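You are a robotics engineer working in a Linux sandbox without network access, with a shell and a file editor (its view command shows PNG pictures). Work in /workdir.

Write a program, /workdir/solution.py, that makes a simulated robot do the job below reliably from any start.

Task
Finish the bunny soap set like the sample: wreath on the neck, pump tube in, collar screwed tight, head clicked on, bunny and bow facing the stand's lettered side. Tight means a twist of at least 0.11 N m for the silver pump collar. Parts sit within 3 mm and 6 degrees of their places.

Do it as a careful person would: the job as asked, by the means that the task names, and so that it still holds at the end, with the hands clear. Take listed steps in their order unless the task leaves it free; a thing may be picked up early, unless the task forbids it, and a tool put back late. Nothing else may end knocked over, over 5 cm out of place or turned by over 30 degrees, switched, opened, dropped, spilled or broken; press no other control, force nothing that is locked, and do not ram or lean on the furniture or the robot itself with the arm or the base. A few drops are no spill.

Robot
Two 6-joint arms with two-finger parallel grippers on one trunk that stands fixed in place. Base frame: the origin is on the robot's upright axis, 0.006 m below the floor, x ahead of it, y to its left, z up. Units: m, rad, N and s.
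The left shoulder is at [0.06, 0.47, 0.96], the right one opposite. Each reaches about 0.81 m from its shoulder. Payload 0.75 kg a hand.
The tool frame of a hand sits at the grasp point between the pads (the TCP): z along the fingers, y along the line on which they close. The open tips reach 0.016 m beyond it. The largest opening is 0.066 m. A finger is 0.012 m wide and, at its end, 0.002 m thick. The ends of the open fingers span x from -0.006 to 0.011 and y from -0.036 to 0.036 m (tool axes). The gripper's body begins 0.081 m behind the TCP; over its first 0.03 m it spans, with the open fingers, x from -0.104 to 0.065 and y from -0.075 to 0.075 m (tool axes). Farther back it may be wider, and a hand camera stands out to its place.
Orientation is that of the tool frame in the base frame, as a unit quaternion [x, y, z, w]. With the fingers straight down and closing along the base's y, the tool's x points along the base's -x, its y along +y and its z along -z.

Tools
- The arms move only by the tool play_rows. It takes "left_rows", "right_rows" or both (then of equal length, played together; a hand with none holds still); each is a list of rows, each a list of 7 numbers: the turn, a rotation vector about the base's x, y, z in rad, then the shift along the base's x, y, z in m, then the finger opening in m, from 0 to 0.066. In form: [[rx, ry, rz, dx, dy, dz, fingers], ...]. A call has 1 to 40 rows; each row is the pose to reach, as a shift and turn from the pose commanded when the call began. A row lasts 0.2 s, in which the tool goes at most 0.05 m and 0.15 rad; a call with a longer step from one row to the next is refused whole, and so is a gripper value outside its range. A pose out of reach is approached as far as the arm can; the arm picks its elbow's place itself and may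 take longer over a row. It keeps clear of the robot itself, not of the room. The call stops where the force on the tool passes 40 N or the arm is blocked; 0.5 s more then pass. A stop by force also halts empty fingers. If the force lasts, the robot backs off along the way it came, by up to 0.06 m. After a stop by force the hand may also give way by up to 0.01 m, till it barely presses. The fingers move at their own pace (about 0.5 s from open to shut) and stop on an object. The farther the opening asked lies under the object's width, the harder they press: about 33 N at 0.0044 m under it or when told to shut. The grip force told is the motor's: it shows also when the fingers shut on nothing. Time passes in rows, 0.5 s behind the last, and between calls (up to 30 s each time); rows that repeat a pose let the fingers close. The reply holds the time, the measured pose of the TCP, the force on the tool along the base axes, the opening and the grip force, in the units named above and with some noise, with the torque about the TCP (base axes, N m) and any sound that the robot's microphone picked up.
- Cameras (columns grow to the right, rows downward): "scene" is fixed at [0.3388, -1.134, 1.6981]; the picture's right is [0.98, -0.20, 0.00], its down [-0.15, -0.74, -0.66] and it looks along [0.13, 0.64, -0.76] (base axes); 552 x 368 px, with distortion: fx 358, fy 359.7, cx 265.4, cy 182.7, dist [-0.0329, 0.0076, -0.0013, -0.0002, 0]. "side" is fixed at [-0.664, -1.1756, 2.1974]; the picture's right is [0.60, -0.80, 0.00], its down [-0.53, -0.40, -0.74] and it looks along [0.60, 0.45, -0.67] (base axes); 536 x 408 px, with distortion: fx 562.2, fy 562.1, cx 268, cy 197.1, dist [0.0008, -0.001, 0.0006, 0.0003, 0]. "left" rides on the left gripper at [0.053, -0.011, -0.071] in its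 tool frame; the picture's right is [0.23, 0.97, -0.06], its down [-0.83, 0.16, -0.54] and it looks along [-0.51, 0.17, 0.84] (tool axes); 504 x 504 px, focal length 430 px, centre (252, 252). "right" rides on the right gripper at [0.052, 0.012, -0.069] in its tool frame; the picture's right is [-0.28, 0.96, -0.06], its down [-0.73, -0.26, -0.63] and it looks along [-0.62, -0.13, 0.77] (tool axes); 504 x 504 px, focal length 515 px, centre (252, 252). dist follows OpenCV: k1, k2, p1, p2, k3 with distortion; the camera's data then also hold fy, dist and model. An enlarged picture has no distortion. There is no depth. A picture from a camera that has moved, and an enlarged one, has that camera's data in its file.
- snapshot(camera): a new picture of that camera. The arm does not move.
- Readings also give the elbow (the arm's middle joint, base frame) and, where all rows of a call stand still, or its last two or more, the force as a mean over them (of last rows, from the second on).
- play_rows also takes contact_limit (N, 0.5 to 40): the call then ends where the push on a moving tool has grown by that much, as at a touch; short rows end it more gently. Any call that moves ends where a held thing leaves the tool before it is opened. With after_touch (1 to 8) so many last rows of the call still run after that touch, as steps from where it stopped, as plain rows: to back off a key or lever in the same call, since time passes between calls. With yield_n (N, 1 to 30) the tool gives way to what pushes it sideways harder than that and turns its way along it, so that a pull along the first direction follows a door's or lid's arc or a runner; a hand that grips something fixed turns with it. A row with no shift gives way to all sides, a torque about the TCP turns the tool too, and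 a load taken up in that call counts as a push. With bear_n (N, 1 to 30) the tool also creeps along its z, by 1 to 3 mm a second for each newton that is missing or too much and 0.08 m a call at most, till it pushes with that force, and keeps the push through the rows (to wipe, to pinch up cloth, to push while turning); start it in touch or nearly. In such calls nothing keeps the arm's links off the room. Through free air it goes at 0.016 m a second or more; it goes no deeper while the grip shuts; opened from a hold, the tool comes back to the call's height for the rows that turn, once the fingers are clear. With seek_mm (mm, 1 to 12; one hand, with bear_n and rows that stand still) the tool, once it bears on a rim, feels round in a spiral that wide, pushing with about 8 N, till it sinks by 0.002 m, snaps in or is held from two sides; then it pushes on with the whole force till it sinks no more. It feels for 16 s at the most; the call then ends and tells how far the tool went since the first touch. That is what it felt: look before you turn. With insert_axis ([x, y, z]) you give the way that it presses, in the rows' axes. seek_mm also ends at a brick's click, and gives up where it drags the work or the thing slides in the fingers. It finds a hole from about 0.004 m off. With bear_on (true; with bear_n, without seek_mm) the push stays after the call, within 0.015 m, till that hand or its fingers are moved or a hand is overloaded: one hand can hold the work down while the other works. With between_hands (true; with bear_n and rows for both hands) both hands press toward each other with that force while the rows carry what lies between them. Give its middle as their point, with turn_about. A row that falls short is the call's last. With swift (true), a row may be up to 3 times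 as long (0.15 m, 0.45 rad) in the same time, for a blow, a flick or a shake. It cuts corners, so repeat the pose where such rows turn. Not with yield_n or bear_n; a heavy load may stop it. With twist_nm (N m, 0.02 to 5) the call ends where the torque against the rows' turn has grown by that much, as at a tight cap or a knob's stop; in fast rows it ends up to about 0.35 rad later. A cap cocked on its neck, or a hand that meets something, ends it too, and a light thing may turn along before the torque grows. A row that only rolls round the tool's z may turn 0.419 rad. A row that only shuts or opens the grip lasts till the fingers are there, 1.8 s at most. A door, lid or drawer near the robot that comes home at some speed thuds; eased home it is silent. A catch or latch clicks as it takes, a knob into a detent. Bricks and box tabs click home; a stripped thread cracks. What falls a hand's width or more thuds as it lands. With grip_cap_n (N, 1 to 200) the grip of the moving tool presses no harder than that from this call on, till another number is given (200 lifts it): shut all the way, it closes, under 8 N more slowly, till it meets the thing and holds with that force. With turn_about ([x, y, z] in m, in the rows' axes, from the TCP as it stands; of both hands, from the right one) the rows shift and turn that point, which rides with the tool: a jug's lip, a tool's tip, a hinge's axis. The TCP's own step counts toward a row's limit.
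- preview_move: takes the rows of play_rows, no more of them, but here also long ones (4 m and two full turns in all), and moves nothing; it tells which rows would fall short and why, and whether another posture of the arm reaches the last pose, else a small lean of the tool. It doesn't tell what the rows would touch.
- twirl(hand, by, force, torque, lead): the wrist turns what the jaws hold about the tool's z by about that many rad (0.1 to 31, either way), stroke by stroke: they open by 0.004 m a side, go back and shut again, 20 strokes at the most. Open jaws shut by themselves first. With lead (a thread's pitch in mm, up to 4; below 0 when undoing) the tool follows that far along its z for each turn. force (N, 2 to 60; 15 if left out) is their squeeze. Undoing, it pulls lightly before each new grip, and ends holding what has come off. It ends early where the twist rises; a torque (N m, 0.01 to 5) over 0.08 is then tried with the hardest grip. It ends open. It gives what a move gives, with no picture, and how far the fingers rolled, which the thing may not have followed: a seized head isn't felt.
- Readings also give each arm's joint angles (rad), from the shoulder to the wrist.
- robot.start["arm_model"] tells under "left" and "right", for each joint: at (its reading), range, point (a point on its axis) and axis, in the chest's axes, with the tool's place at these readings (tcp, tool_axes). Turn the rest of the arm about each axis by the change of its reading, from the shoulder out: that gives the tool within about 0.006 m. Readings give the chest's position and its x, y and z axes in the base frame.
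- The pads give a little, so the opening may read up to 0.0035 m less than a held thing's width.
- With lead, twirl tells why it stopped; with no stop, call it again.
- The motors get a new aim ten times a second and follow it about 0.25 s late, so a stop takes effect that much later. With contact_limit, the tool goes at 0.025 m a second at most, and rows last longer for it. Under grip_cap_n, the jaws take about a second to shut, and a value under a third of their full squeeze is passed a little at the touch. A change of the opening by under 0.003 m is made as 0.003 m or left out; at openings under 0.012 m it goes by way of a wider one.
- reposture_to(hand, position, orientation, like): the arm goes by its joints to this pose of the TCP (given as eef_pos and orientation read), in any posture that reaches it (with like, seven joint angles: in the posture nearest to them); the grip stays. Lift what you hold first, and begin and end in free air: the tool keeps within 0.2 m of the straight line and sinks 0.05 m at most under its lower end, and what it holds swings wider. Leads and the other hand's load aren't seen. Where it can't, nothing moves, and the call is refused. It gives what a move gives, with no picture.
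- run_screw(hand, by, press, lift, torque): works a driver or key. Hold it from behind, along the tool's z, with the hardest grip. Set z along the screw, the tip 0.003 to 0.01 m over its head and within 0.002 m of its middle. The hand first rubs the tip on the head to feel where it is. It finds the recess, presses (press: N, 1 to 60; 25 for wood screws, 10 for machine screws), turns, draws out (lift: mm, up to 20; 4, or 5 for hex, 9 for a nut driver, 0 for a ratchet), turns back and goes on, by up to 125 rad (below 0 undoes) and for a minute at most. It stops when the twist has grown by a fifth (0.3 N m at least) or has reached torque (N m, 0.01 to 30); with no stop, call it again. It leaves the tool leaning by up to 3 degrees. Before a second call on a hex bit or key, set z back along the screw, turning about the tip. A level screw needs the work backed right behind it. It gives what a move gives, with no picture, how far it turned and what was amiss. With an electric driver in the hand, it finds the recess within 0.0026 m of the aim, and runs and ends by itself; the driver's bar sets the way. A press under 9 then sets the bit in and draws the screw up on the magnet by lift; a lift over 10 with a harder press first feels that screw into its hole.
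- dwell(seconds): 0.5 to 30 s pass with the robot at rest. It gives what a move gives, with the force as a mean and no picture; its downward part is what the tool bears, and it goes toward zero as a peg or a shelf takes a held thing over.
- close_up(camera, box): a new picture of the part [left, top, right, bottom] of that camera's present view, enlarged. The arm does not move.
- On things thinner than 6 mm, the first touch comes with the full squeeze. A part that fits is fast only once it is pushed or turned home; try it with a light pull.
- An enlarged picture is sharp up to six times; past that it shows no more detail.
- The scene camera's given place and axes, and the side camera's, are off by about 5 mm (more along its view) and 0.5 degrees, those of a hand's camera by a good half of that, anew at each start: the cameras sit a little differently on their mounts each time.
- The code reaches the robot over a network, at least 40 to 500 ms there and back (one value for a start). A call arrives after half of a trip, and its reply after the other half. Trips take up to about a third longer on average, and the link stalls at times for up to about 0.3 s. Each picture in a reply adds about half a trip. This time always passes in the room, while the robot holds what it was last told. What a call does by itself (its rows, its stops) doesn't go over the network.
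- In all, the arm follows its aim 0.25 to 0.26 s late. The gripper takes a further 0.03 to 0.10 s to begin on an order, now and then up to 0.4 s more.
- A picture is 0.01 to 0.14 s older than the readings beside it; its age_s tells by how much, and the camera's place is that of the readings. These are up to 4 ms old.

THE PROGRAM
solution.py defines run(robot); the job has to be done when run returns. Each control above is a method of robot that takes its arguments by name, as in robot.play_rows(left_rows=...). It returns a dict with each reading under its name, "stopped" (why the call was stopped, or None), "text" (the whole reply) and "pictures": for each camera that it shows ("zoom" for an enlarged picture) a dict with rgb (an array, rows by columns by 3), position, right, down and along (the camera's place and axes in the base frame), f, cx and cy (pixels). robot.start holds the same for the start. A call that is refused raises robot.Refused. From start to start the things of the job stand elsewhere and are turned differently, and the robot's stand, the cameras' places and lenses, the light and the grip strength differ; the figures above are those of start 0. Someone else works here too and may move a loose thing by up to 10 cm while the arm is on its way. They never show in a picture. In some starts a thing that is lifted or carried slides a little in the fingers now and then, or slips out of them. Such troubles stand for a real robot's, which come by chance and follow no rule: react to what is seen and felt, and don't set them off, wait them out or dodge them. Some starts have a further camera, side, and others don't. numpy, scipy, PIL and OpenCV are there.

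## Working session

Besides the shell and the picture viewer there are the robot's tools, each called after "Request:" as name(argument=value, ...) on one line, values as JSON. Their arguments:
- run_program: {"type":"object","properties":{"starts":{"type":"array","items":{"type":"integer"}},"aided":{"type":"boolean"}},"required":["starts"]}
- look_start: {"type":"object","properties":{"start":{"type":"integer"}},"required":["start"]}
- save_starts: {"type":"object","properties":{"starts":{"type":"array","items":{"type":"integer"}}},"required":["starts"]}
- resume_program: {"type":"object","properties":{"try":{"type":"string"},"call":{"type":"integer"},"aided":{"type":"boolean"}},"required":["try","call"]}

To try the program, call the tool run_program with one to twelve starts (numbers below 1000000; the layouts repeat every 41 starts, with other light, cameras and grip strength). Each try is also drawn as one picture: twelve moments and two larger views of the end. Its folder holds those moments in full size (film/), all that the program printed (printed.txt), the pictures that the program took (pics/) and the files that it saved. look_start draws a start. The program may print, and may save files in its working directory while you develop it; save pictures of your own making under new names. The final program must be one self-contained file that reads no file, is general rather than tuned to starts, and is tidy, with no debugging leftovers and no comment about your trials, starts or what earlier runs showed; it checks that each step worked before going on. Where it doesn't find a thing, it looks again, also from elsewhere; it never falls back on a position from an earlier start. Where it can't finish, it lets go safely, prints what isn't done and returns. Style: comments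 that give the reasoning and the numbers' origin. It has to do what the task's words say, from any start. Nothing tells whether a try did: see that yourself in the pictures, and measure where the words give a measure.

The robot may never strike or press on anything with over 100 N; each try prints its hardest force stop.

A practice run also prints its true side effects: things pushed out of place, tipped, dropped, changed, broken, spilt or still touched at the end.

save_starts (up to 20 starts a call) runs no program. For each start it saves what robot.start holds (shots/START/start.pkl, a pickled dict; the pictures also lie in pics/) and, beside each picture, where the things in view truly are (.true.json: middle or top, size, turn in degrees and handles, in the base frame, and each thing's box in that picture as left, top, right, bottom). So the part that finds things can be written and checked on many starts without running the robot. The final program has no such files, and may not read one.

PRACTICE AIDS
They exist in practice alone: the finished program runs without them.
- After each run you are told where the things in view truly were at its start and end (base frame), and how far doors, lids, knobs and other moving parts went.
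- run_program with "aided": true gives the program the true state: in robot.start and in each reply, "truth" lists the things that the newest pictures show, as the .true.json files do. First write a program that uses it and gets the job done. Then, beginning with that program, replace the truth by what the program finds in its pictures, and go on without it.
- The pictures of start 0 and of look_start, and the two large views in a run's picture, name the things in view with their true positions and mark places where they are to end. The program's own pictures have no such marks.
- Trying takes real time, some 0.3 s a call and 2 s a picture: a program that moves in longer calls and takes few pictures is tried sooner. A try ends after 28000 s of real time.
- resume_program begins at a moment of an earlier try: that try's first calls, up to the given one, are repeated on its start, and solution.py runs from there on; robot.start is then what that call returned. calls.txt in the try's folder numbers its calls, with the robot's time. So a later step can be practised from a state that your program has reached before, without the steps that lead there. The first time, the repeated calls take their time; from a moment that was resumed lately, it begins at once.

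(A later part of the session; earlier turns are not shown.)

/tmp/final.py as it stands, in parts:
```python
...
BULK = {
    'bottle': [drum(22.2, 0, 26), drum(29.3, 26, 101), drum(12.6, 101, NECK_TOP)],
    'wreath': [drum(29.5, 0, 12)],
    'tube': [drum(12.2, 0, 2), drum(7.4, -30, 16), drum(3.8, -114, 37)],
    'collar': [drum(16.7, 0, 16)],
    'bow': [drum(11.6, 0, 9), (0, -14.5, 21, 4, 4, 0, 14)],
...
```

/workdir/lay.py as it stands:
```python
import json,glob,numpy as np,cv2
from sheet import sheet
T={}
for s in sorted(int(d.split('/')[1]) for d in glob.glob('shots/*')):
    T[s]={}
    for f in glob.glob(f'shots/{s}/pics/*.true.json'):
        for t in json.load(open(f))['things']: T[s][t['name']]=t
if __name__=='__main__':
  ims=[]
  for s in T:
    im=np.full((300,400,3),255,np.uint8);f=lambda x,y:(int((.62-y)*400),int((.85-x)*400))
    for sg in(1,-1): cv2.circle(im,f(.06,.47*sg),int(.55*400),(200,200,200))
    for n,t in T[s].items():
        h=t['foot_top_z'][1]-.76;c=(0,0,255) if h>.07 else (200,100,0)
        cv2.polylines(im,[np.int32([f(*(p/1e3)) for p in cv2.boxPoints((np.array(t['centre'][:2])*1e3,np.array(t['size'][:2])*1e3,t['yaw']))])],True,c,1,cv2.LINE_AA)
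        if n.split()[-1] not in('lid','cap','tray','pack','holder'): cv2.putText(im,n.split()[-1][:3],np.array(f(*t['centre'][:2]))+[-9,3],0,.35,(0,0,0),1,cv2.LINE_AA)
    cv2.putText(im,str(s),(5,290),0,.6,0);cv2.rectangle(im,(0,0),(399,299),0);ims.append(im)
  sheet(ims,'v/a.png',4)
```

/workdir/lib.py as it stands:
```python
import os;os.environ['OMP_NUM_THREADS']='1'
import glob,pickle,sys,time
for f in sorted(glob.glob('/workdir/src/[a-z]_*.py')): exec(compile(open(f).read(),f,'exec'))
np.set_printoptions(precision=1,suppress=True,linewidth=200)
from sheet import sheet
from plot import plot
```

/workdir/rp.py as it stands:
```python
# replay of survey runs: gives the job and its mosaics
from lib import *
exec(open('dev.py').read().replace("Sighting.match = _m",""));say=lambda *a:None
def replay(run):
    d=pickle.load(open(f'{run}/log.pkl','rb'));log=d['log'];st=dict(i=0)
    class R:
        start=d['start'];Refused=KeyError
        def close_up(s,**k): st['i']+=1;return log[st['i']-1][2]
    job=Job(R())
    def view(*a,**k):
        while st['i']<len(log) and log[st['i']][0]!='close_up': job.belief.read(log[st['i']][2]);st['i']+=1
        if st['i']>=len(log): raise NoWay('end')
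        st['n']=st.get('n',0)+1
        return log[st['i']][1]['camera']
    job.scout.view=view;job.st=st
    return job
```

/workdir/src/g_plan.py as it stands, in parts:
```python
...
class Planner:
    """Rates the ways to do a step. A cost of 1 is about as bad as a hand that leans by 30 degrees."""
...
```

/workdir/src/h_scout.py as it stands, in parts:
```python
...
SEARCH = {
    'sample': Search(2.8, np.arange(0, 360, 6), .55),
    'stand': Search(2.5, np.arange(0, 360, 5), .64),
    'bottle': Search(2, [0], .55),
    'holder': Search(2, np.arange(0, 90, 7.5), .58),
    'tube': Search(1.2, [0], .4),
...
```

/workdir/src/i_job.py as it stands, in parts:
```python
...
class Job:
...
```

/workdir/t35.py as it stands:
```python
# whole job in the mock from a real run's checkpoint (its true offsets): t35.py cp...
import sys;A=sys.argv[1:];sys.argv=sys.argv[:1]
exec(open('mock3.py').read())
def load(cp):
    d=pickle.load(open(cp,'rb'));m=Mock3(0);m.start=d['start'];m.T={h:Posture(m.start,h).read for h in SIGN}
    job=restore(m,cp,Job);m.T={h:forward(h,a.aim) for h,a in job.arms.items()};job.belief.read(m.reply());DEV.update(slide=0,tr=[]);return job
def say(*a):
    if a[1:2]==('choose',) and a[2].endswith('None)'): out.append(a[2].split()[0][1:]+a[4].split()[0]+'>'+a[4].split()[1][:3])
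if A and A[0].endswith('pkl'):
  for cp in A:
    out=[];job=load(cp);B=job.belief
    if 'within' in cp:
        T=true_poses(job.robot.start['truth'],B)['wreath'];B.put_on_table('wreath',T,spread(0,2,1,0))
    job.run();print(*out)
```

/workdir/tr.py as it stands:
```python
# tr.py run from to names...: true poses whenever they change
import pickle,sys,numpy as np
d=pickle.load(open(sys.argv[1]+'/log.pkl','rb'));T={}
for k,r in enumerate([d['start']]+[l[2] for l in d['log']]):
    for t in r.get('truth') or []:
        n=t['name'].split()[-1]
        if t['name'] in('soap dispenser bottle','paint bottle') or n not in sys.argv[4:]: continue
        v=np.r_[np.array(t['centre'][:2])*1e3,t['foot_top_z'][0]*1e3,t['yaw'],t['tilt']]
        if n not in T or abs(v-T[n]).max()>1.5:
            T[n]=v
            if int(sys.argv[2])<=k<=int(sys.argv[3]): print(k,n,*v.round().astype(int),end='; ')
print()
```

```bash
cd /workdir && cat src/b_parts.py src/d_belief.py
```

```text
# ----------------------------------------------------------------------------------------------
# The parts of this kind of set. The measures are photogrammetric, in mm at nominal size; one
# common factor, found in the pictures, gives the size of the set at hand.
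# ----------------------------------------------------------------------------------------------

BELLY = smooth([(18.2, 18), (23.1, 26), (26.3, 34), (28.8, 42), (29.35, 50), (28.7, 62), (27.4, 75),
                (26.6, 86)])
ROSE = Turned([(1.5, 3.3), (3.6, 4.2), (5, 5.7), (5.5, 7.6), (5, 9.4), (3.6, 10.9), (1.5, 11.8)])
# The bunny's outline on the unrolled belly: mm round from the front, and height.
BUNNY = np.array([(-10.4, 53), (-8.4, 54.4), (-6, 54.8), (-7.6, 59.4), (-8, 64.8), (-11, 66), (-11.6, 68.4),
                  (-10, 73), (-7.4, 76.4), (-7.8, 79.4), (-10.6, 81.2), (-9.8, 83.8), (-5.8, 85.4),
                  (0, 84.6), (2.6, 87.8), (7, 89), (4.6, 85), (10.4, 83.8), (8.6, 82), (1.4, 81.4),
                  (1.8, 75.4), (5.6, 69.4), (8.6, 64.4), (9.2, 58.4), (11.2, 56), (9.4, 52.8), (0.6, 52),
                  (-10.4, 53)])
BOTTLE_RECESS, SOAP_RECESS = -32.7, 33.3  # along the stand
STAND_TOP, PLINTH, NECK_TOP, HOLDER_TOP = 16., 22., 126., 120.
# As in the sample: what each part sits on, and where on it.
SEATS = {'wreath': ('bottle', (0, 0, 104)), 'tube': ('bottle', (0, 0, NECK_TOP)),
         'collar': ('bottle', (0, 0, 114.9)), 'bow': ('bottle', (0, 0, 130.9)),
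         'head': ('bottle', (0, 0, 151.5)), 'soap': ('stand', (SOAP_RECESS, 0, 8.8)),
         'bottle': ('stand', (BOTTLE_RECESS, 0, 9.2))}


def on_belly(around, z):
    r, angle = np.interp(z, BELLY[:, 1], BELLY[:, 0]), around / 29
    return np.stack([r * np.sin(angle), -r * np.cos(angle), z], -1)


def bow_loop(side, inner_z, outer_z):
    t = np.linspace(.15, np.pi - .15, 17)
    out = np.sin(t)
    return np.c_[side * 21.05 * out, -14 - .9 * out + 6.66 * np.cos(t) * out ** .87,
                 inner_z + (outer_z - inner_z) * out]


SHAPES = {
    'bottle': Shape(
        [(Turned(smooth([(19.8, 0), (21.8, 1.5), (22.2, 4), (21.7, 7), (20.7, 10), (18, 16)])), 1),
         (Turned(BELLY), 1),
         (Turned(smooth([(24, 88), (27.1, 91), (28.1, 94), (27.1, 97), (23.2, 100), (15.3, 103)])), 1),
         (Turned([(12.6, 103.7), (12.6, NECK_TOP)], bore=10.4), 1)],
        [(ring(12.6, NECK_TOP), .5), (ring(10.4, NECK_TOP), 1.5)]),
    'wreath': Shape(
        [(Turned([(26.5, 0), (26.5, 2)], bore=13.65), 0)]
        + [(Placed(ROSE, about_z(k * 40 * DEG) @ pose((23.74, 0, 0))), .5) for k in range(9)],
        [(ring(13.65, 2), 1), (ring(13.65, 0), .3)]),
    'tube': Shape(
        [(Turned([(12.2, 0), (12.2, 2)]), 1), (Turned([(7.4, 2), (7.4, 14.5), (5.85, 16)]), .5),
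         (Turned([(3.8, 16), (3.8, 36), (2.75, 37)]), 1), (Turned([(7, -28), (7, 0)]), .3),
         (Turned([(2.5, -114), (2.5, -28)]), 1)],
        [(ring(12.2, 2), .3), (ring(7.4, 14.5), .3), (ring(3.8, 36), .3)]),
    'collar': Shape(
        [(Turned([(16.56, 0), (16.56, 14.8), (15.34, 16)], bore=8), .3)],
        [(ring(8, 16), 1), (ring(15.34, 16), 1), (ring(16.56, 14.8), .3)]),
    'bow': Shape(
        [(Turned([(11.56, 0), (11.56, 9)], bore=8.1), 1)]
        + [(Hull(bow_loop(side, 8.7, 14), bow_loop(side, 4.4, .1)), .7) for side in (-1, 1)],
        [(ring(8.1, 9), 1), (ring(11.56, 9), 1)] + [(bow_loop(side, 8.7, 14), .5) for side in (-1, 1)]),
    'head': Shape(
        [(Turned([(11.1, 0), (11.1, 15.3), (9.5, 17.7)]), .2),
         (Placed(Turned([(2.65, 10), (2.65, 34.1)]), pose((0, 0, 14.85), (0, 93 * DEG, 0))), .6),
         (Placed(Turned([(2.5, 0), (2.5, 8.3)]), pose((38.2, 0, 8.55), (0, -41 * DEG, 0))), .6)],
        [(ring(9.5, 17.7), 1)]),
    'soap': Shape(
        [(Turned(smooth([(20, 0), (23.7, 1.5), (25.1, 4), (25, 10), (25.1, 16), (22.9, 18.5), (22, 20)]),
                 oval=.709), 1)],
        [(ring(22, 20, ry=15.6), .3)]),
    'stand': Shape(
        [(Block(70.15, 38.15, 0, STAND_TOP, 12.4), .5)],
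        [(rounded(70.15, 38.15, 12.4, STAND_TOP), 1), (ring(23.3, STAND_TOP, BOTTLE_RECESS), 1),
         (ring(26.5, STAND_TOP, SOAP_RECESS, ry=19.6), 1)]),
    'holder': Shape(
        [(Block(20.1, 20.1, 4, HOLDER_TOP, .3), 1), (Block(34, 34, 0, 3.2, .3), .3)],
        [(rounded(20.1, 20.1, .3, HOLDER_TOP), .5)]),
}
SHAPES['sample'] = Shape.joined(
    (Shape([(Block(75, 42.5, 0, PLINTH), .5)], [(rounded(75, 42.5, 1, PLINTH), .5)]), pose()),
    (SHAPES['stand'], pose((0, 0, PLINTH))), (SHAPES['soap'], pose((SOAP_RECESS, 0, 31))),
    (SHAPES['bottle'], pose((BOTTLE_RECESS, 0, 31.7))),
    *[(SHAPES[name], pose((BOTTLE_RECESS, 0, 31.7)) @ pose(SEATS[name][1]))
      for name in ('wreath', 'collar', 'bow', 'head')])


def drum(r, bottom, top, x=0.):
    return x, 0, r, r, r, bottom, top


# The room that each thing takes, for keeping clear of it. Boxes with rounded corners:
# middle x, y, half length, half width, corner radius, bottom, top.
BULK = {
    'bottle': [drum(22.2, 0, 26), drum(29.3, 26, 101), drum(12.6, 101, NECK_TOP)],
    'wreath': [drum(29.5, 0, 12)],
    'tube': [drum(12.2, 0, 2), drum(7.4, -30, 16), drum(3.8, -114, 37)],
    'collar': [drum(16.7, 0, 16)],
    'bow': [drum(11.6, 0, 9), (0, -14.5, 21, 4, 4, 0, 14)],
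    'head': [drum(11.1, 0, 18), (22, 0, 19, 3, 3, 10, 18)],
    'soap': [(0, 0, 25, 17.7, 17.7, 0, 20)],
    'stand': [(0, 0, 70, 38, 12, 0, STAND_TOP)],
    'holder': [(0, 0, 20, 20, 1, 0, HOLDER_TOP), (0, 0, 34, 34, 1, 0, 4)],
    'sample': [(0, 0, 75, 43, 1, 0, 38), (33, 0, 25, 18, 18, 0, 51), drum(30, 0, 177, -33),
               (-18, 0, 27, 12, 12, 0, 201)],
}

TIPS = np.array([3.6, 0, 16]) * MM  # midway between the fingers' ends, in the tool's axes


def finger(side, opening, z, extra=0.):
    """A finger's cross-section at the tool's z (mm): a wedge, 10 by 1.5 mm at its tip."""
    back = (16 - z) / 30
    return [(x, side * (opening / MM / 2 + y), z)
            for x in (-1.4 - 10.5 * back - extra, 8.6 + 5.7 * back + extra)
            for y in (2.9 * back - extra, 1.5 + min(13.8 * back, 22) + extra)]


def finger_shape(opening):
    """The outer 30 mm of both fingers. Their roots only serve to hide the cut."""
    return Shape([(Hull(finger(side, opening, a, extra), finger(side, opening, b, extra)), weight)
                  for side in (-1, 1) for a, b, extra, weight in [(16, -14, 0, 1), (-13, -40, 1, 0)]])


# ----------------------------------------------------------------------------------------------
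# Where everything is: one Kalman filter for the things, the table and the arms' own errors
# ----------------------------------------------------------------------------------------------

def spread(tilt=0., turn=0., across=0., along=0.):
    """Standard deviations of a pose: degrees about x and y, about z; mm along x and y, along z."""
    return np.array([tilt * DEG, tilt * DEG, turn * DEG, across * MM, across * MM, along * MM])


def small(step):
    return pose(step[3:], step[:3])


class Belief:
    """The fits have about 1 mm of play, while the hands lie millimetres and degrees from their
    readings. So each arm gets a shifted base, joint offsets, a shifted camera and a `flex` that
    fades as it moves on; every picture of a known part corrects these along with the part."""

    FLEX = spread(.07, .07, .25, .3)
    WORK = pose((.3, 0, .9))  # the base's error is counted about the middle of the work

    def __init__(self, start):
        self.x, self.P = np.zeros(0), np.zeros((0, 0))
        self.slots, self.parent, self.origin = {}, {}, {}
        self.ground = np.zeros((0, 2))  # outlines where parts have stood: between them is free table
        self.postures = {side: Posture(start, side) for side in SIGN}
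        self.mounts = {side: inv(self.postures[side].read) @ camera_pose(start['pictures'][side])
                       for side in SIGN}
        self.add('size', [.05], 1.)
        self.add('table', [.008], .76)
        for side in SIGN:
            self.add(side + ' base', spread(.6, .5, 5, 5))
            self.add(side + ' joints', [.015, .015, .02, .045, .045, .045])
            self.add(side + ' mount', spread(.2, .2, 3, 6))
            self.add(side + ' flex', self.FLEX)
        for name in SHAPES:
            self.add(name, spread())
            self.forget(name)

    def __getitem__(self, name):
        return self.x[self.slots[name]]

    def add(self, name, sigma, value=0.):
        self.slots[name] = slice(len(self.x), len(self.x) + len(sigma))
        self.x = np.r_[self.x, np.full(len(sigma), value)]
        self.P = block_diag(self.P, np.diag(np.square(sigma)))

    @property
    def mm(self):
        """Metres per nominal millimetre of the parts."""
        return self['size'][0] * MM

    @property
    def table(self):
        return self['table'][0]

    def up(self, height):
        return pose(UP * height * self.mm)

    def base(self, side):
        return self.WORK @ small(self[side + ' base']) @ pose(-self.WORK[:3, 3])

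    def tool(self, posture):
        side = posture.side
        return (self.base(side) @ forward(side, posture.q + self[side + ' joints']) @ posture.finer
                @ small(self[side + ' flex']))

    def mount(self, side):
        return self.mounts[side] @ small(self[side + ' mount'])

    def camera(self, posture):
        return self.tool(posture) @ self.mount(posture.side)

    def where(self, name):
        """The true pose of a thing, of a hand ('left', 'right') or of the room (None)."""
        if name is None:
            return np.eye(4)
        if name in SIGN:
            return self.tool(self.postures[name])
        return self.where(self.parent[name]) @ self.origin[name] @ small(self[name])

    def between(self, frame, name):
        return inv(self.where(frame)) @ self.where(name)

    def riders(self, name):
        """All that rides on a thing or in a hand."""
        direct = [other for other, parent in self.parent.items() if parent == name]
        return direct + [rider for other in direct for rider in self.riders(other)]

    def family(self, name):
        return [name] + self.riders(name)

    def read(self, reply):
        for side in SIGN:
            before, self.postures[side] = self.postures[side], Posture(reply, side)
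            keep = np.exp(-norm((self.postures[side].q - before.q) * [1, 1, 1, 1, 1, .4]))
            slot = self.slots[side + ' flex']
            self.x[slot] *= keep
            self.P[slot] *= keep
            self.P[:, slot] *= keep
            self.P[slot, slot] += np.diag(self.FLEX ** 2) * (1 - keep ** 2)

    def save(self):
        return self.x.copy(), self.P.copy(), dict(self.parent), dict(self.origin)

    def restore(self, state):
        self.x, self.P, self.parent, self.origin = (entry.copy() for entry in state)

    def slope(self, function):
        """How function() changes with the state."""
        value, x, columns = function(), self.x, []
        for step in np.eye(len(x)) * 1e-6:
            self.x = x + step
            columns.append((function() - value) / 1e-6)
        self.x = x
        return np.transpose(columns)

    def put(self, name, parent, function, sigma=spread()):
        """From now on `name` rides on `parent`, at the pose function(), give or take sigma."""
        T, slot = function(), self.slots[name]
        F = np.eye(len(self.x))
        F[slot] = self.slope(lambda: apart(np.eye(4), inv(T) @ function()))
        self.P = F @ self.P @ F.T
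        self.x[slot], self.parent[name], self.origin[name] = 0, parent, T
        self.loosen(name, sigma)

    def hand_over(self, name, parent, sigma=spread()):
        self.put(name, parent, lambda: self.between(parent, name), sigma)

    def stand_on_table(self, name):
        self.put(name, None, lambda: pose((*self.where(name)[:2, 3], self.table), UP * yaw_of(self.where(name))),
                 spread(0, 3, 2, 0))

    def turn_axes(self, name, angle, staying):
        """A round thing's front turns out to lie elsewhere. Some riders stay as they were seen."""
        for rider in staying:
            self.put(rider, name, lambda: about_z(-angle) @ self.between(name, rider))
        self.loosen(name, spread(), angle)

    def loosen(self, name, sigma, turn=0.):
        """The thing may have moved by sigma, after a turn. In a hand, it pivots at the fingers' ends."""
        parent, slot, G = self.parent.get(name), self.slots[name], np.eye(6)
        if turn:
            self.put(name, parent, lambda: self.between(parent, name) @ about_z(turn))
        if parent in SIGN:
            G[3:, :3] = np.cross(np.eye(3), moved(self.between(name, parent), TIPS))
        self.P[slot, slot] += G * np.square(sigma) @ G.T

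    def forget(self, name):
        """What has not been found is kept behind the robot, where it is in nobody's way or view."""
        self.put(name, None, lambda: pose((-2, 0, 2)))

    def correct(self, slope, before, change, after):
        """Something with this slope and the covariance `before` was found off by `change`, and is
        now known with the covariance `after`."""
        gain = np.linalg.solve(before, slope @ self.P).T
        self.x = self.x + gain @ change
        self.P = self.P - gain @ (before - after) @ gain.T
        self.P = (self.P + self.P.T) / 2
```

```bash
cd /workdir && cp -r src src_045
sed -n '/^class Eyes/,$p' src/e_vision.py; sed -n '1,75p' src/a_geom.py
```

```text
class Eyes:
    """Takes the hand cameras' pictures and feeds what they show to the belief."""

    SIDE = 504  # pixels
    # What one picture can be off by however well it matches: turn, shift, growth.
    FLOOR = np.diag(np.square([.006, .006, .006, .1 * MM, .1 * MM, .15 * MM, .003]))
    FAINT, CLEAR = .35, .48  # agreements over those of chance edges, and of an outline that half fits

    def __init__(self, robot, belief):
        self.robot, self.belief = robot, belief
        self.f = {side: robot.start['pictures'][side]['f'] for side in SIGN}

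    def frame(self, side, opening, f=None, centre=(SIDE / 2, SIDE / 2)):
        """An empty picture that knows where the fingers are in it."""
        picture = Picture(None, f or self.f[side], centre, self.belief.postures[side],
                          np.ones((self.SIDE, self.SIDE), np.uint8))
        to_camera = inv(self.belief.mount(side))
        for which in (-1, 1):
            tip, middle, root = (np.array(finger(which, opening, z, .5)) for z in (16.6, -30, -60))
            for corners in [(tip, middle), (middle, root, root + (14, 0, 16))]:  # a bulge near the root
                pixels = picture.pixels(moved(to_camera, np.vstack(corners) * MM))
                cv2.fillConvexPoly(picture.free, cv2.convexHull(np.int32(np.round(pixels))), 0)
        return picture

    def take(self, side, box=None):
        if box is None:
            shot = self.robot.snapshot(camera=side)['pictures'][side]
        else:
            shot = self.robot.close_up(camera=side, box=box)['pictures']['zoom']
        posture = self.belief.postures[side]
        posture.update(camera_pose(shot) @ inv(self.belief.mounts[side]))  # the arm settles after its reply
        picture = self.frame(side, posture.opening, shot['f'], (shot['cx'], shot['cy']))
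        picture.rgb = np.asarray(shot['rgb'])
        return picture

    def mosaic(self, side):
        """The whole view at twice the resolution, from four enlarged quarters."""
        def joined(left, right):  # each has its own exposure
            gain = np.float32(np.median((left[:, -1] + 1.) / (right[:, 0] + 1.), 0) ** .5)
            return np.hstack([left / gain, right * gain]).swapaxes(0, 1)

        half = self.SIDE // 2
        rows = [[self.take(side, [x, y, x + half, y + half]) for x in (0, half)] for y in (0, half)]
        rgb = joined(*[joined(left.rgb, right.rgb) for left, right in rows])
        free = np.block([[quarter.free for quarter in row] for row in rows])
        first = rows[0][0]
        return Picture(np.ascontiguousarray(rgb + .5, np.uint16), first.f, first.centre, first.posture, free)

    def close_up(self, side, *names, margin=8 * MM):
        """A picture enlarged round what is in view of these things."""
        frame = self.frame(side, self.belief.postures[side].opening)
        corners = []
        for name in names:
            sighting = self.sighting(name, self.belief.camera(frame.posture))
            pixels = sighting.project(frame, sighting.outline(180))[0]
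            corners += [pixels[frame.shows(pixels)] + sign * margin * frame.f / norm(sighting.T[:3, 3])
                        for sign in (-1, 1)]
        corners = np.vstack(corners)
        half = int(max(np.ptp(corners, axis=0).max() / 2, self.SIDE / 12)) if len(corners) else self.SIDE
        if half > self.SIDE / 3:
            return self.take(side)
        x, y = np.clip((corners.min(0) + corners.max(0)) / 2, half, self.SIDE - half).astype(int).tolist()
        return self.take(side, [x - half, y - half, x + half, y + half])

    def shape(self, name, whole):
        """The whole of a thing includes all that rides on it."""
        belief = self.belief
        if not whole or not belief.riders(name):
            return SHAPES[name]
        poses = {part: belief.between(name, part) for part in belief.family(name)}
        return Shape.joined(*[(SHAPES[part], pose(T[:3, 3] / belief.mm, T[:3, :3])) for part, T in poses.items()])

    def sighting(self, name, camera, whole=False):
        belief = self.belief
        own = belief.family(name) if whole else [name]
        seen = {other: inv(camera) @ belief.where(other) for other in belief.parent}
        middles = {other: moved(T, SHAPES[other].middle * belief.mm) for other, T in seen.items()}
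        cones = {other: SHAPES[other].radius * belief.mm / norm(middle) for other, middle in middles.items()}
        blockers = [(SHAPES[other], T) for other, T in seen.items() if other not in own
                    and norm(unit(middles[other]) - unit(middles[name])) < cones[other] + cones[name]]
        return Sighting(self.shape(name, whole), seen[name], belief.mm, blockers)

    def learn(self, picture, sighting, predict, least):
        """Matches a sighting; predict() gives its pose and size from the belief. Returns the
        agreement, or 0 if it doesn't fit."""
        def change():
            T, mm = predict()
            return np.r_[apart(sighting.T, T), mm / sighting.mm - 1]

        slope = self.belief.slope(change)
        stale = picture.posture is not self.belief.postures[picture.posture.side]  # its flex is forgotten
        before = slope @ self.belief.P @ slope.T + self.FLOOR + stale * np.diag(np.r_[spread(0, 0, .6, .6), 0] ** 2)
        fit = sighting.match(picture, before)
        # 40 is far out in a chi-square of 7: the thing has moved, or this is something else.
        if not fit or fit.score < least or fit.change @ inv(before) @ fit.change > 40:
            return 0
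        self.belief.correct(slope, before, fit.change, fit.covariance)
        return fit.score

    def measure(self, picture, name, whole=False):
        belief = self.belief
        return self.learn(picture, self.sighting(name, belief.camera(picture.posture), whole),
                          lambda: (inv(belief.camera(picture.posture)) @ belief.where(name), belief.mm), self.FAINT)

    def share(self, picture, name, whole=True):
        """How much of a thing's outline is in view, of what lies over its foot."""
        sighting = self.sighting(name, self.belief.camera(picture.posture), whole)
        outline = Sighting(sighting.shape, sighting.T, sighting.mm).outline(180)
        seen = picture.shows(sighting.project(picture, outline)[0]) & ~sighting.blocked(outline[0])
        return np.average(seen, weights=outline[2] * (outline[0][:, 2] >= 0))

    def measure_fingers(self, picture):
        """The fingers in their own camera's picture tell how that camera sits on the hand."""
        side, belief = picture.posture.side, self.belief
        whole = Picture(picture.rgb, picture.f, picture.centre, picture.posture, np.ones_like(picture.free))
        sighting = Sighting(finger_shape(picture.posture.opening), inv(belief.mount(side)), MM)
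        return self.learn(whole, sighting, lambda: (inv(belief.mount(side)), MM), .4)

    def look(self, side, *names, jolts=()):
        """Measures things in a new picture, and returns the agreement of those that show. A round
        body still fits when its spout has swung aside. So the picture is read again for each jolt (a
        list of loosenings), and such a reading counts if clearly more of the outlines agree."""
        picture, calm, readings = self.close_up(side, *names), self.belief.save(), []
        for jolt in [[], *jolts]:
            self.belief.restore(calm)
            for loosening in jolt:
                self.belief.loosen(*loosening)
            seen = {name: score for name in names if (score := self.measure(picture, name))}
            merit = sum((score - self.FAINT) * self.share(picture, name, whole=False) for name, score in seen.items())
            readings.append((merit - .03 * np.sqrt(len(names)) * bool(jolt), seen, self.belief.save()))
        _, seen, state = max(readings, key=lambda reading: reading[0])
        self.belief.restore(state)
        return seen

    def bunny(self, picture):
        """How far round the bottle the bunny is from the believed front; None if it doesn't show.
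        Its outline is slid round the belly until there is tan just inside and white just outside."""
        sighting = self.sighting('bottle', self.belief.camera(picture.posture))
        rim = np.linspace(BUNNY[:-1], BUNNY[1:], 4)[1:3].reshape(-1, 2)
        outward = np.tile(unit(np.diff(BUNNY, axis=0))[:, ::-1] * [-1, 1], (2, 1))
        angles = np.arange(-180, 180) * DEG
        tans = []
        for around, z in ((rim - .7 * outward).T, (rim + .7 * outward).T):
            points = on_belly(around + 29 * angles[:, None], z + 0 * angles[:, None])
            pixels = picture.pixels(moved(sighting.T, points * sighting.mm))
            colours = sample(picture.smooth, pixels)
            tans.append((colours[..., 0] - colours[..., 2]) / (colours.sum(2) + 30))
        points, pixels = points.reshape(-1, 3), pixels.reshape(-1, 2)
        facing = np.sum(unit(inv(sighting.T)[:3, 3] / sighting.mm - points) * unit(points * [1, 1, 0]), 1)
        seen = ((facing > .2) & picture.shows(pixels) & ~sighting.blocked(points)).reshape(len(angles), -1)
        scores = np.sum(np.tanh((tans[0] - tans[1]) / .04) * seen, 1) / np.maximum(seen.sum(1), .7 * len(rim))
        if scores.max() < .3:
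            return None
        return np.angle(np.maximum(scores - .8 * scores.max(), 0) @ np.exp(1j * angles))
"""Finishes the bunny soap set.

The hand cameras find each part by its outline and go on measuring it while it is taken and put on.
Wreath, tube and collar go on the bottle; one hand holds the belly while the other screws the collar
tight. The bow's ring has to go on before the head is clicked on. Last, soap and bottle go into the
stand's recesses, as in the sample. Each step is checked, and tried again if it did not work.
"""

import itertools
from collections import namedtuple
from functools import lru_cache

import cv2
import numpy as np
from scipy.interpolate import PchipInterpolator
from scipy.linalg import block_diag
from scipy.spatial import ConvexHull, KDTree
from scipy.spatial.transform import Rotation

MM = 1e-3
DEG = np.pi / 180
UP = np.array([0., 0., 1.])
inv, norm = np.linalg.inv, np.linalg.norm


# ----------------------------------------------------------------------------------------------
# Poses (4 x 4 matrices)
# ----------------------------------------------------------------------------------------------

def rot(vector):
    return cv2.Rodrigues(np.array(vector, float))[0]


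def rotvec(R):
    axis = np.array([R[2, 1] - R[1, 2], R[0, 2] - R[2, 0], R[1, 0] - R[0, 1]]) / 2
    sin, cos = norm(axis), (R[0, 0] + R[1, 1] + R[2, 2] - 1) / 2
    if sin < 1e-6:
        return axis if cos > 0 else cv2.Rodrigues(np.array(R[:3, :3]))[0].ravel()
    return axis * np.arctan2(sin, cos) / sin


def pose(at=(0, 0, 0), turn=(0, 0, 0)):
    """`turn` is a rotation vector or a matrix."""
    T = np.eye(4)
    T[:3, :3] = turn if np.ndim(turn) == 2 else rot(turn)
    T[:3, 3] = at
    return T


def about_z(angle):
    return pose(turn=(0, 0, angle))


def about_y(angle):
    return pose(turn=(0, angle, 0))


def raised(T, height):
    return pose(UP * height) @ T


def moved(T, points):
    return np.asarray(points) @ T[:3, :3].T + T[:3, 3]


def wrap(angle, period=2 * np.pi):
    return (angle + period / 2) % period - period / 2


def yaw_of(T):
    return np.arctan2(T[1, 0] - T[0, 1], T[0, 0] + T[1, 1])


def tilt_of(T):
    return np.arccos(np.clip(T[2, 2], -1, 1))
```

```bash
cd /workdir && cat mock2.py; python3 tr.py runs/042_start21 0 900 bottle wreath | cut -c1-900; cat y5.py
```

```text
"""ideal kinematics, no vision: planning test. usage: mock2.py layouts..."""
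from lib import *
import traceback,json
from lay import T as TR
exec(compile(open('dev.py').read(),'dev.py','exec'))
checkpoint=lambda *a:None
class Mock:
    class Refused(Exception): pass
    def __init__(s,st):
        s.start=pickle.load(open(f'/workdir/shots/{st}/start.pkl','rb'));s.start['truth']=list(TR[st].values());s.n=0;s.bent={h:1 for h in SIGN}
        s.T={h:Posture(s.start,h).read for h in SIGN};s.o={h:.066 for h in SIGN}
    def reply(s):
        r=dict(stopped=None,text='',heard='snap');s.n+=1
        for h,T in s.T.items():
            q=inverse(h,T,s.bent[h]);assert q is not None
            r.update({h+'_eef_pos':T[:3,3].tolist(),h+'_orientation':Rotation.from_matrix(T[:3,:3]).as_quat(),h+'_opening':s.o[h],h+'_gripper_force':0,h+'_contact_force':[0,0,0],h+'_wrist_torque':[0,0,0],h+'_joint angles':np.insert(q,2,0)})
        return r
    def play_rows(s,**k):
        for h in SIGN:
            if h+'_rows' in k:
                assert 0<len(k[h+'_rows'])<=40;json.dumps(k);w=np.array(k[h+'_rows'][-1]);s.T[h]=stepped(s.T[h],w[:6])
                if w[6]: s.o[h]=w[6]
                elif k.get('grip_cap_n') in (6,20): s.o[h]-=.008 if s.o[h]<.066 else .006
        return s.reply()
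    def reposture_to(s,hand,like,**k): q=np.delete(like,2);s.T[hand]=forward(hand,q);s.bent[hand]=np.sign(q[4]);return s.reply()
Eyes.look=lambda s,side,*n,**k:dict.fromkeys(n,.8);Eyes.take=Eyes.close_up=Eyes.measure=Eyes.measure_fingers=lambda *a,**k:1;Eyes.bunny=lambda *a:0.
_st=Job.stroke
def st(s,arm): _st(s,arm);B=s.belief;B.put('collar','bottle',lambda:B.up(114.9));return True
Job.stroke=st
_er=Job.error;Job.error=lambda s,n,fast=False:(0,0) if n=='head' else _er(s,n,fast)
def rec(s,t): raise t
Job.recover=rec;Arm.PLAY=Arm.PLAY*0
for lay in map(int,sys.argv[1:]):
    out=[]
    def say(*a):
        if a[0]=='>' and a[1]=='place': out.append(a[2].split()[1]+':'+DEV['mv']+('' if a[2].split()[2] in('bottle','stand') else '->T'))
        if a[1:2]==('choose',): m=a[4].split()[0][1:].split('/');DEV['mv']=m[0][0]+m[2][1:]+m[4]
        if a[1:2]==('bench',): out.append('B')
    m=Mock(lay%20);job=Job(m);B=job.belief;t=TR[lay%20]['marble soap stand'];B.x[0]=t['size'][0]/.14;B.x[1]=t['foot_top_z'][0];t0=time.time()
    if lay>=20:
        rng=np.random.default_rng(lay);d=rng.uniform(-.03,.03,2);m.start['truth']=[dict(t,centre=np.array(t['centre'][:2])+d,yaw=t['yaw']+(rng.uniform(0,360) if short(t) in('bottle','bow') else 180*rng.integers(2)*(short(t)!='sample'))) for t in m.start['truth']]
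    try:
        aided_survey(job)
        for title,step in job.steps(): job.attempt(title,step)
        for a in job.arms.values(): a.park()
    except Trouble as e: out.append('FAIL '+str(e)+' '+'>'.join(f.name for f in traceback.extract_tb(e.__traceback__)[4:] if f.name not in('w','<lambda>','attempt')))
    print(lay,m.n,f'{time.time()-t0:.0f}s',*out,flush=True)
0 bottle 510 181 755 -98 0; 0 wreath 385 -21 755 17 0; 64 wreath 385 -21 787 18 0; 66 wreath 386 -21 903 18 0; 67 wreath 511 183 905 134 2; 68 wreath 511 183 894 135 1; 71 wreath 509 182 877 134 1; 74 wreath 511 181 878 134 0; 76 wreath 510 183 878 135 1; 77 wreath 511 182 876 135 0; 79 wreath 508 182 875 135 1; 80 wreath 510 180 868 134 0; 81 wreath 509 180 866 135 1; 82 wreath 512 181 866 135 1; 83 wreath 510 182 858 135 1; 84 wreath 510 182 855 135 0; 108 bottle 509 181 774 -98 1; 108 wreath 510 182 874 136 1; 110 bottle 613 235 742 -64 91; 110 wreath 654 254 748 115 89; 
_place = Job.place
GO = dict(head=1, bow=2)
def place(s, arm, name, t, turn):
    if t.onto and GO.get(name):
        GO[name] -= 1; at = t.at
        t = t._replace(at=lambda: at() @ about_z((7 if name == 'head' else -5 if GO[name] == 0 else -8) * DEG))
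    return _place(s, arm, name, t, turn)
Job.place = place
@harness
def run(robot):
    job = Job(robot); job.run()
    if robot.start.get('truth'):
        robot.snapshot(camera='scene')
        try: job.eyes.take(job.scout.view(job.belief.where('bottle')[:3, 3] + UP * .09, list(SEARCH), 50 * DEG, distance=.25))
        except Trouble: pass
        tell(*SEATS, 'stand')
```

```bash
cd /workdir
sed -n '/^class Placed/,$p' src/a_geom.py; cat t4.py | head -40; grep -n CHECKPOINT runs/044_start6[1-6]/dev.txt | grep "bottle_on\|within" | cut -d/ -f2- | sed 's/dev.txt:[0-9]*://' | tr '\n' ' '
```

```text
class Placed:
    """A solid at another pose."""

    def __init__(self, solid, place):
        self.solid, self.back, self.points = solid, inv(place), moved(place, solid.points)

    def holds(self, points):
        return self.solid.holds(moved(self.back, points))


class Shape:
    """Solids (their outlines show, and they hide what is behind) and sharp edges, each with a
    weight: 1 where the contrast is dependable, less where it comes and goes with the light."""

    def __init__(self, solids, edges=()):
        self.solids, self.edges = solids, edges
        self.spheres = [(s, *self.sphere(s.points)) for s, _ in solids]
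        self.curves = [(s.points, w, True) for s, w in solids if w]
        self.curves += [(np.array(e, float), w, False) for e, w in edges]
        points = np.vstack([points for points, _, _ in self.curves])
        (self.middle, self.radius), self.top = self.sphere(points), points[:, 2].max()

    @staticmethod
    def sphere(points):
        middle = (points.min(0) + points.max(0)) / 2
        return middle, norm(points - middle, axis=1).max()

    @classmethod
    def joined(cls, *parts):
        """One shape out of (shape, pose) pairs."""
        return cls([(Placed(s, T), w) for shape, T in parts for s, w in shape.solids],
                   [(moved(T, e), w) for shape, T in parts for e, w in shape.edges])

    def outline(self, eye, count):
        """About `count` points, evenly spread as seen from `eye`: places, tangents, weights."""
        toward = unit(self.middle - eye)
        side = unit(np.cross(toward, [.31, .77, .01]))
        axes = np.c_[side, np.cross(toward, side), toward]
        paths = []
        for points, weight, is_solid in self.curves:
            seen = (points - eye) @ axes
            flat = seen[:, :2] / np.maximum(seen[:, 2:], 1.)
            order = np.arange(len(points))
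            if is_solid:
                order = cv2.convexHull(np.float32(flat * 1e3), returnPoints=False).ravel()
                order = np.r_[order, order[0]]
            run = np.r_[0, np.cumsum(norm(np.diff(flat[order], axis=0), axis=1) + 1e-12)]
            paths.append((points[order], run, weight))
        step = sum(run[-1] for _, run, _ in paths) / count
        rows = []
        for points, run, weight in paths:
            at = np.arange(step / 2, run[-1], step)
            k = np.searchsorted(run, at) - 1
            tangent = points[k + 1] - points[k]
            share = (at - run[k]) / (run[k + 1] - run[k])
            rows.append(np.c_[points[k] + tangent * share[:, None], tangent, 0 * at + weight])
        rows = np.vstack(rows)
        return rows[:, :3], rows[:, 3:6], rows[:, 6]

    def hides(self, points, eye):
        hidden = np.zeros(len(points), bool)
        ray = unit(eye - points)
        for solid, middle, radius in self.spheres:
            along = np.sum((middle - points) * ray, 1)
            chord = np.sqrt(np.maximum(radius ** 2 - np.sum((middle - points) ** 2, 1) + along ** 2, 0))
            near, far = np.maximum(along - chord, .3), along + chord
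            test = (far > near) & ~hidden
            if test.any():
                t = near[test, None] + (far - near)[test, None] * np.linspace(0, 1, 36) ** 1.6
                hidden[test] = solid.holds(points[test, None] + ray[test, None] * t[..., None]).any(1)
        return hidden
from rp import *
for run in sys.argv[1:]:
    job=replay(f'runs/026_start{run}');B=job.belief;t0=time.time();sc=[];bad=[];out=[]
    om,os_,omatch=job.eyes.measure,job.scout.seek,Sighting.match;last={}
    def mt(s,p,C):
        r=omatch(s,p,C)
        if r: last['px']=s.project(p,s.outline(120,r[1]),r[1])[0]
        return r
    Sighting.match=mt
    osh=job.eyes.share
    def m(p,n,*a,**k): last['r']=om(p,n,*a,**k);return last['r']
    def sh(p,n):
        v=osh(p,n)
        if last['r']: sc.append((last['r']*min(v/.8,1),B.where(n),p,last['px']))
        return v
    job.eyes.share=sh
    def seek(n,*a):
        sc.clear();ok=os_(n,*a);O=true_poses(job.robot.start['truth'],B)[n];good=lambda T:norm((T-O)[:2,3])<.045
        a=max([s[0] for s in sc if good(s[1])],default=0);F=sorted([s for s in sc if not good(s[1])],key=lambda s:-s[0]);b=F[0][0] if F else 0
        out.append(f'{job.st["n"]}{n[:3]} {a:.2f}/{b:.2f}'.replace('0.','.'))
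        for r,T,p,px in F[:1]:
            if r>.4:
                c=px.mean(0);h=np.ptp(px,axis=0).max()*.8+5;k=100/h;im=np.uint8(np.clip(cv2.warpAffine(p.rgb[:,:,::-1],np.array([[k,0,100-k*c[0]],[0,k,100-k*c[1]]]),(200,200)),0,255))
                for q in px: cv2.circle(im,np.int32((q-c)*k+100),1,(0,255,0))
                cv2.putText(im,f'{run} {n} {r:.2f}',(3,14),0,.5,(0,255,255));bad.append(im)
        return ok
    job.eyes.measure=m;job.scout.seek=seek
    try: job.scout.find()
    except Trouble as e: out.append(str(e))
    O=true_poses(job.robot.start['truth'],B);per=dict(sample=360,stand=360,holder=90,soap=180,bow=360,head=360)
    print(run,f'{time.time()-t0:.0f}s',*out,'\n   err',*[f'{n[:3]} {norm((B.where(n)-O[n])[:2,3])*1e3:.0f}'+(f'/{wrap((yaw_of(B.where(n))-yaw_of(O[n]))/DEG,per[n]):.0f}' if n in per else '') for n in SEARCH],f's {B.mm*1e3:.3f} t {B.table:.4f}',flush=True)
    pickle.dump(bad,open(f'/tmp/bad{run}.pkl','wb'))
044_start61/83 CHECKPOINT bottle_within_ 044_start61/529 CHECKPOINT bottle_on_the_ 044_start62/86 CHECKPOINT bottle_within_ 044_start62/487 CHECKPOINT bottle_on_the_ 044_start63/86 CHECKPOINT bottle_within_ 044_start63/440 CHECKPOINT bottle_on_the_ 044_start64/80 CHECKPOINT bottle_within_ 044_start64/483 CHECKPOINT bottle_on_the_ 044_start65/85 CHECKPOINT bottle_within_ 044_start65/490 CHECKPOINT bottle_on_the_ 044_start66/90 CHECKPOINT bottle_within_ 044_start66/470 CHECKPOINT bottle_on_the_ 
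```

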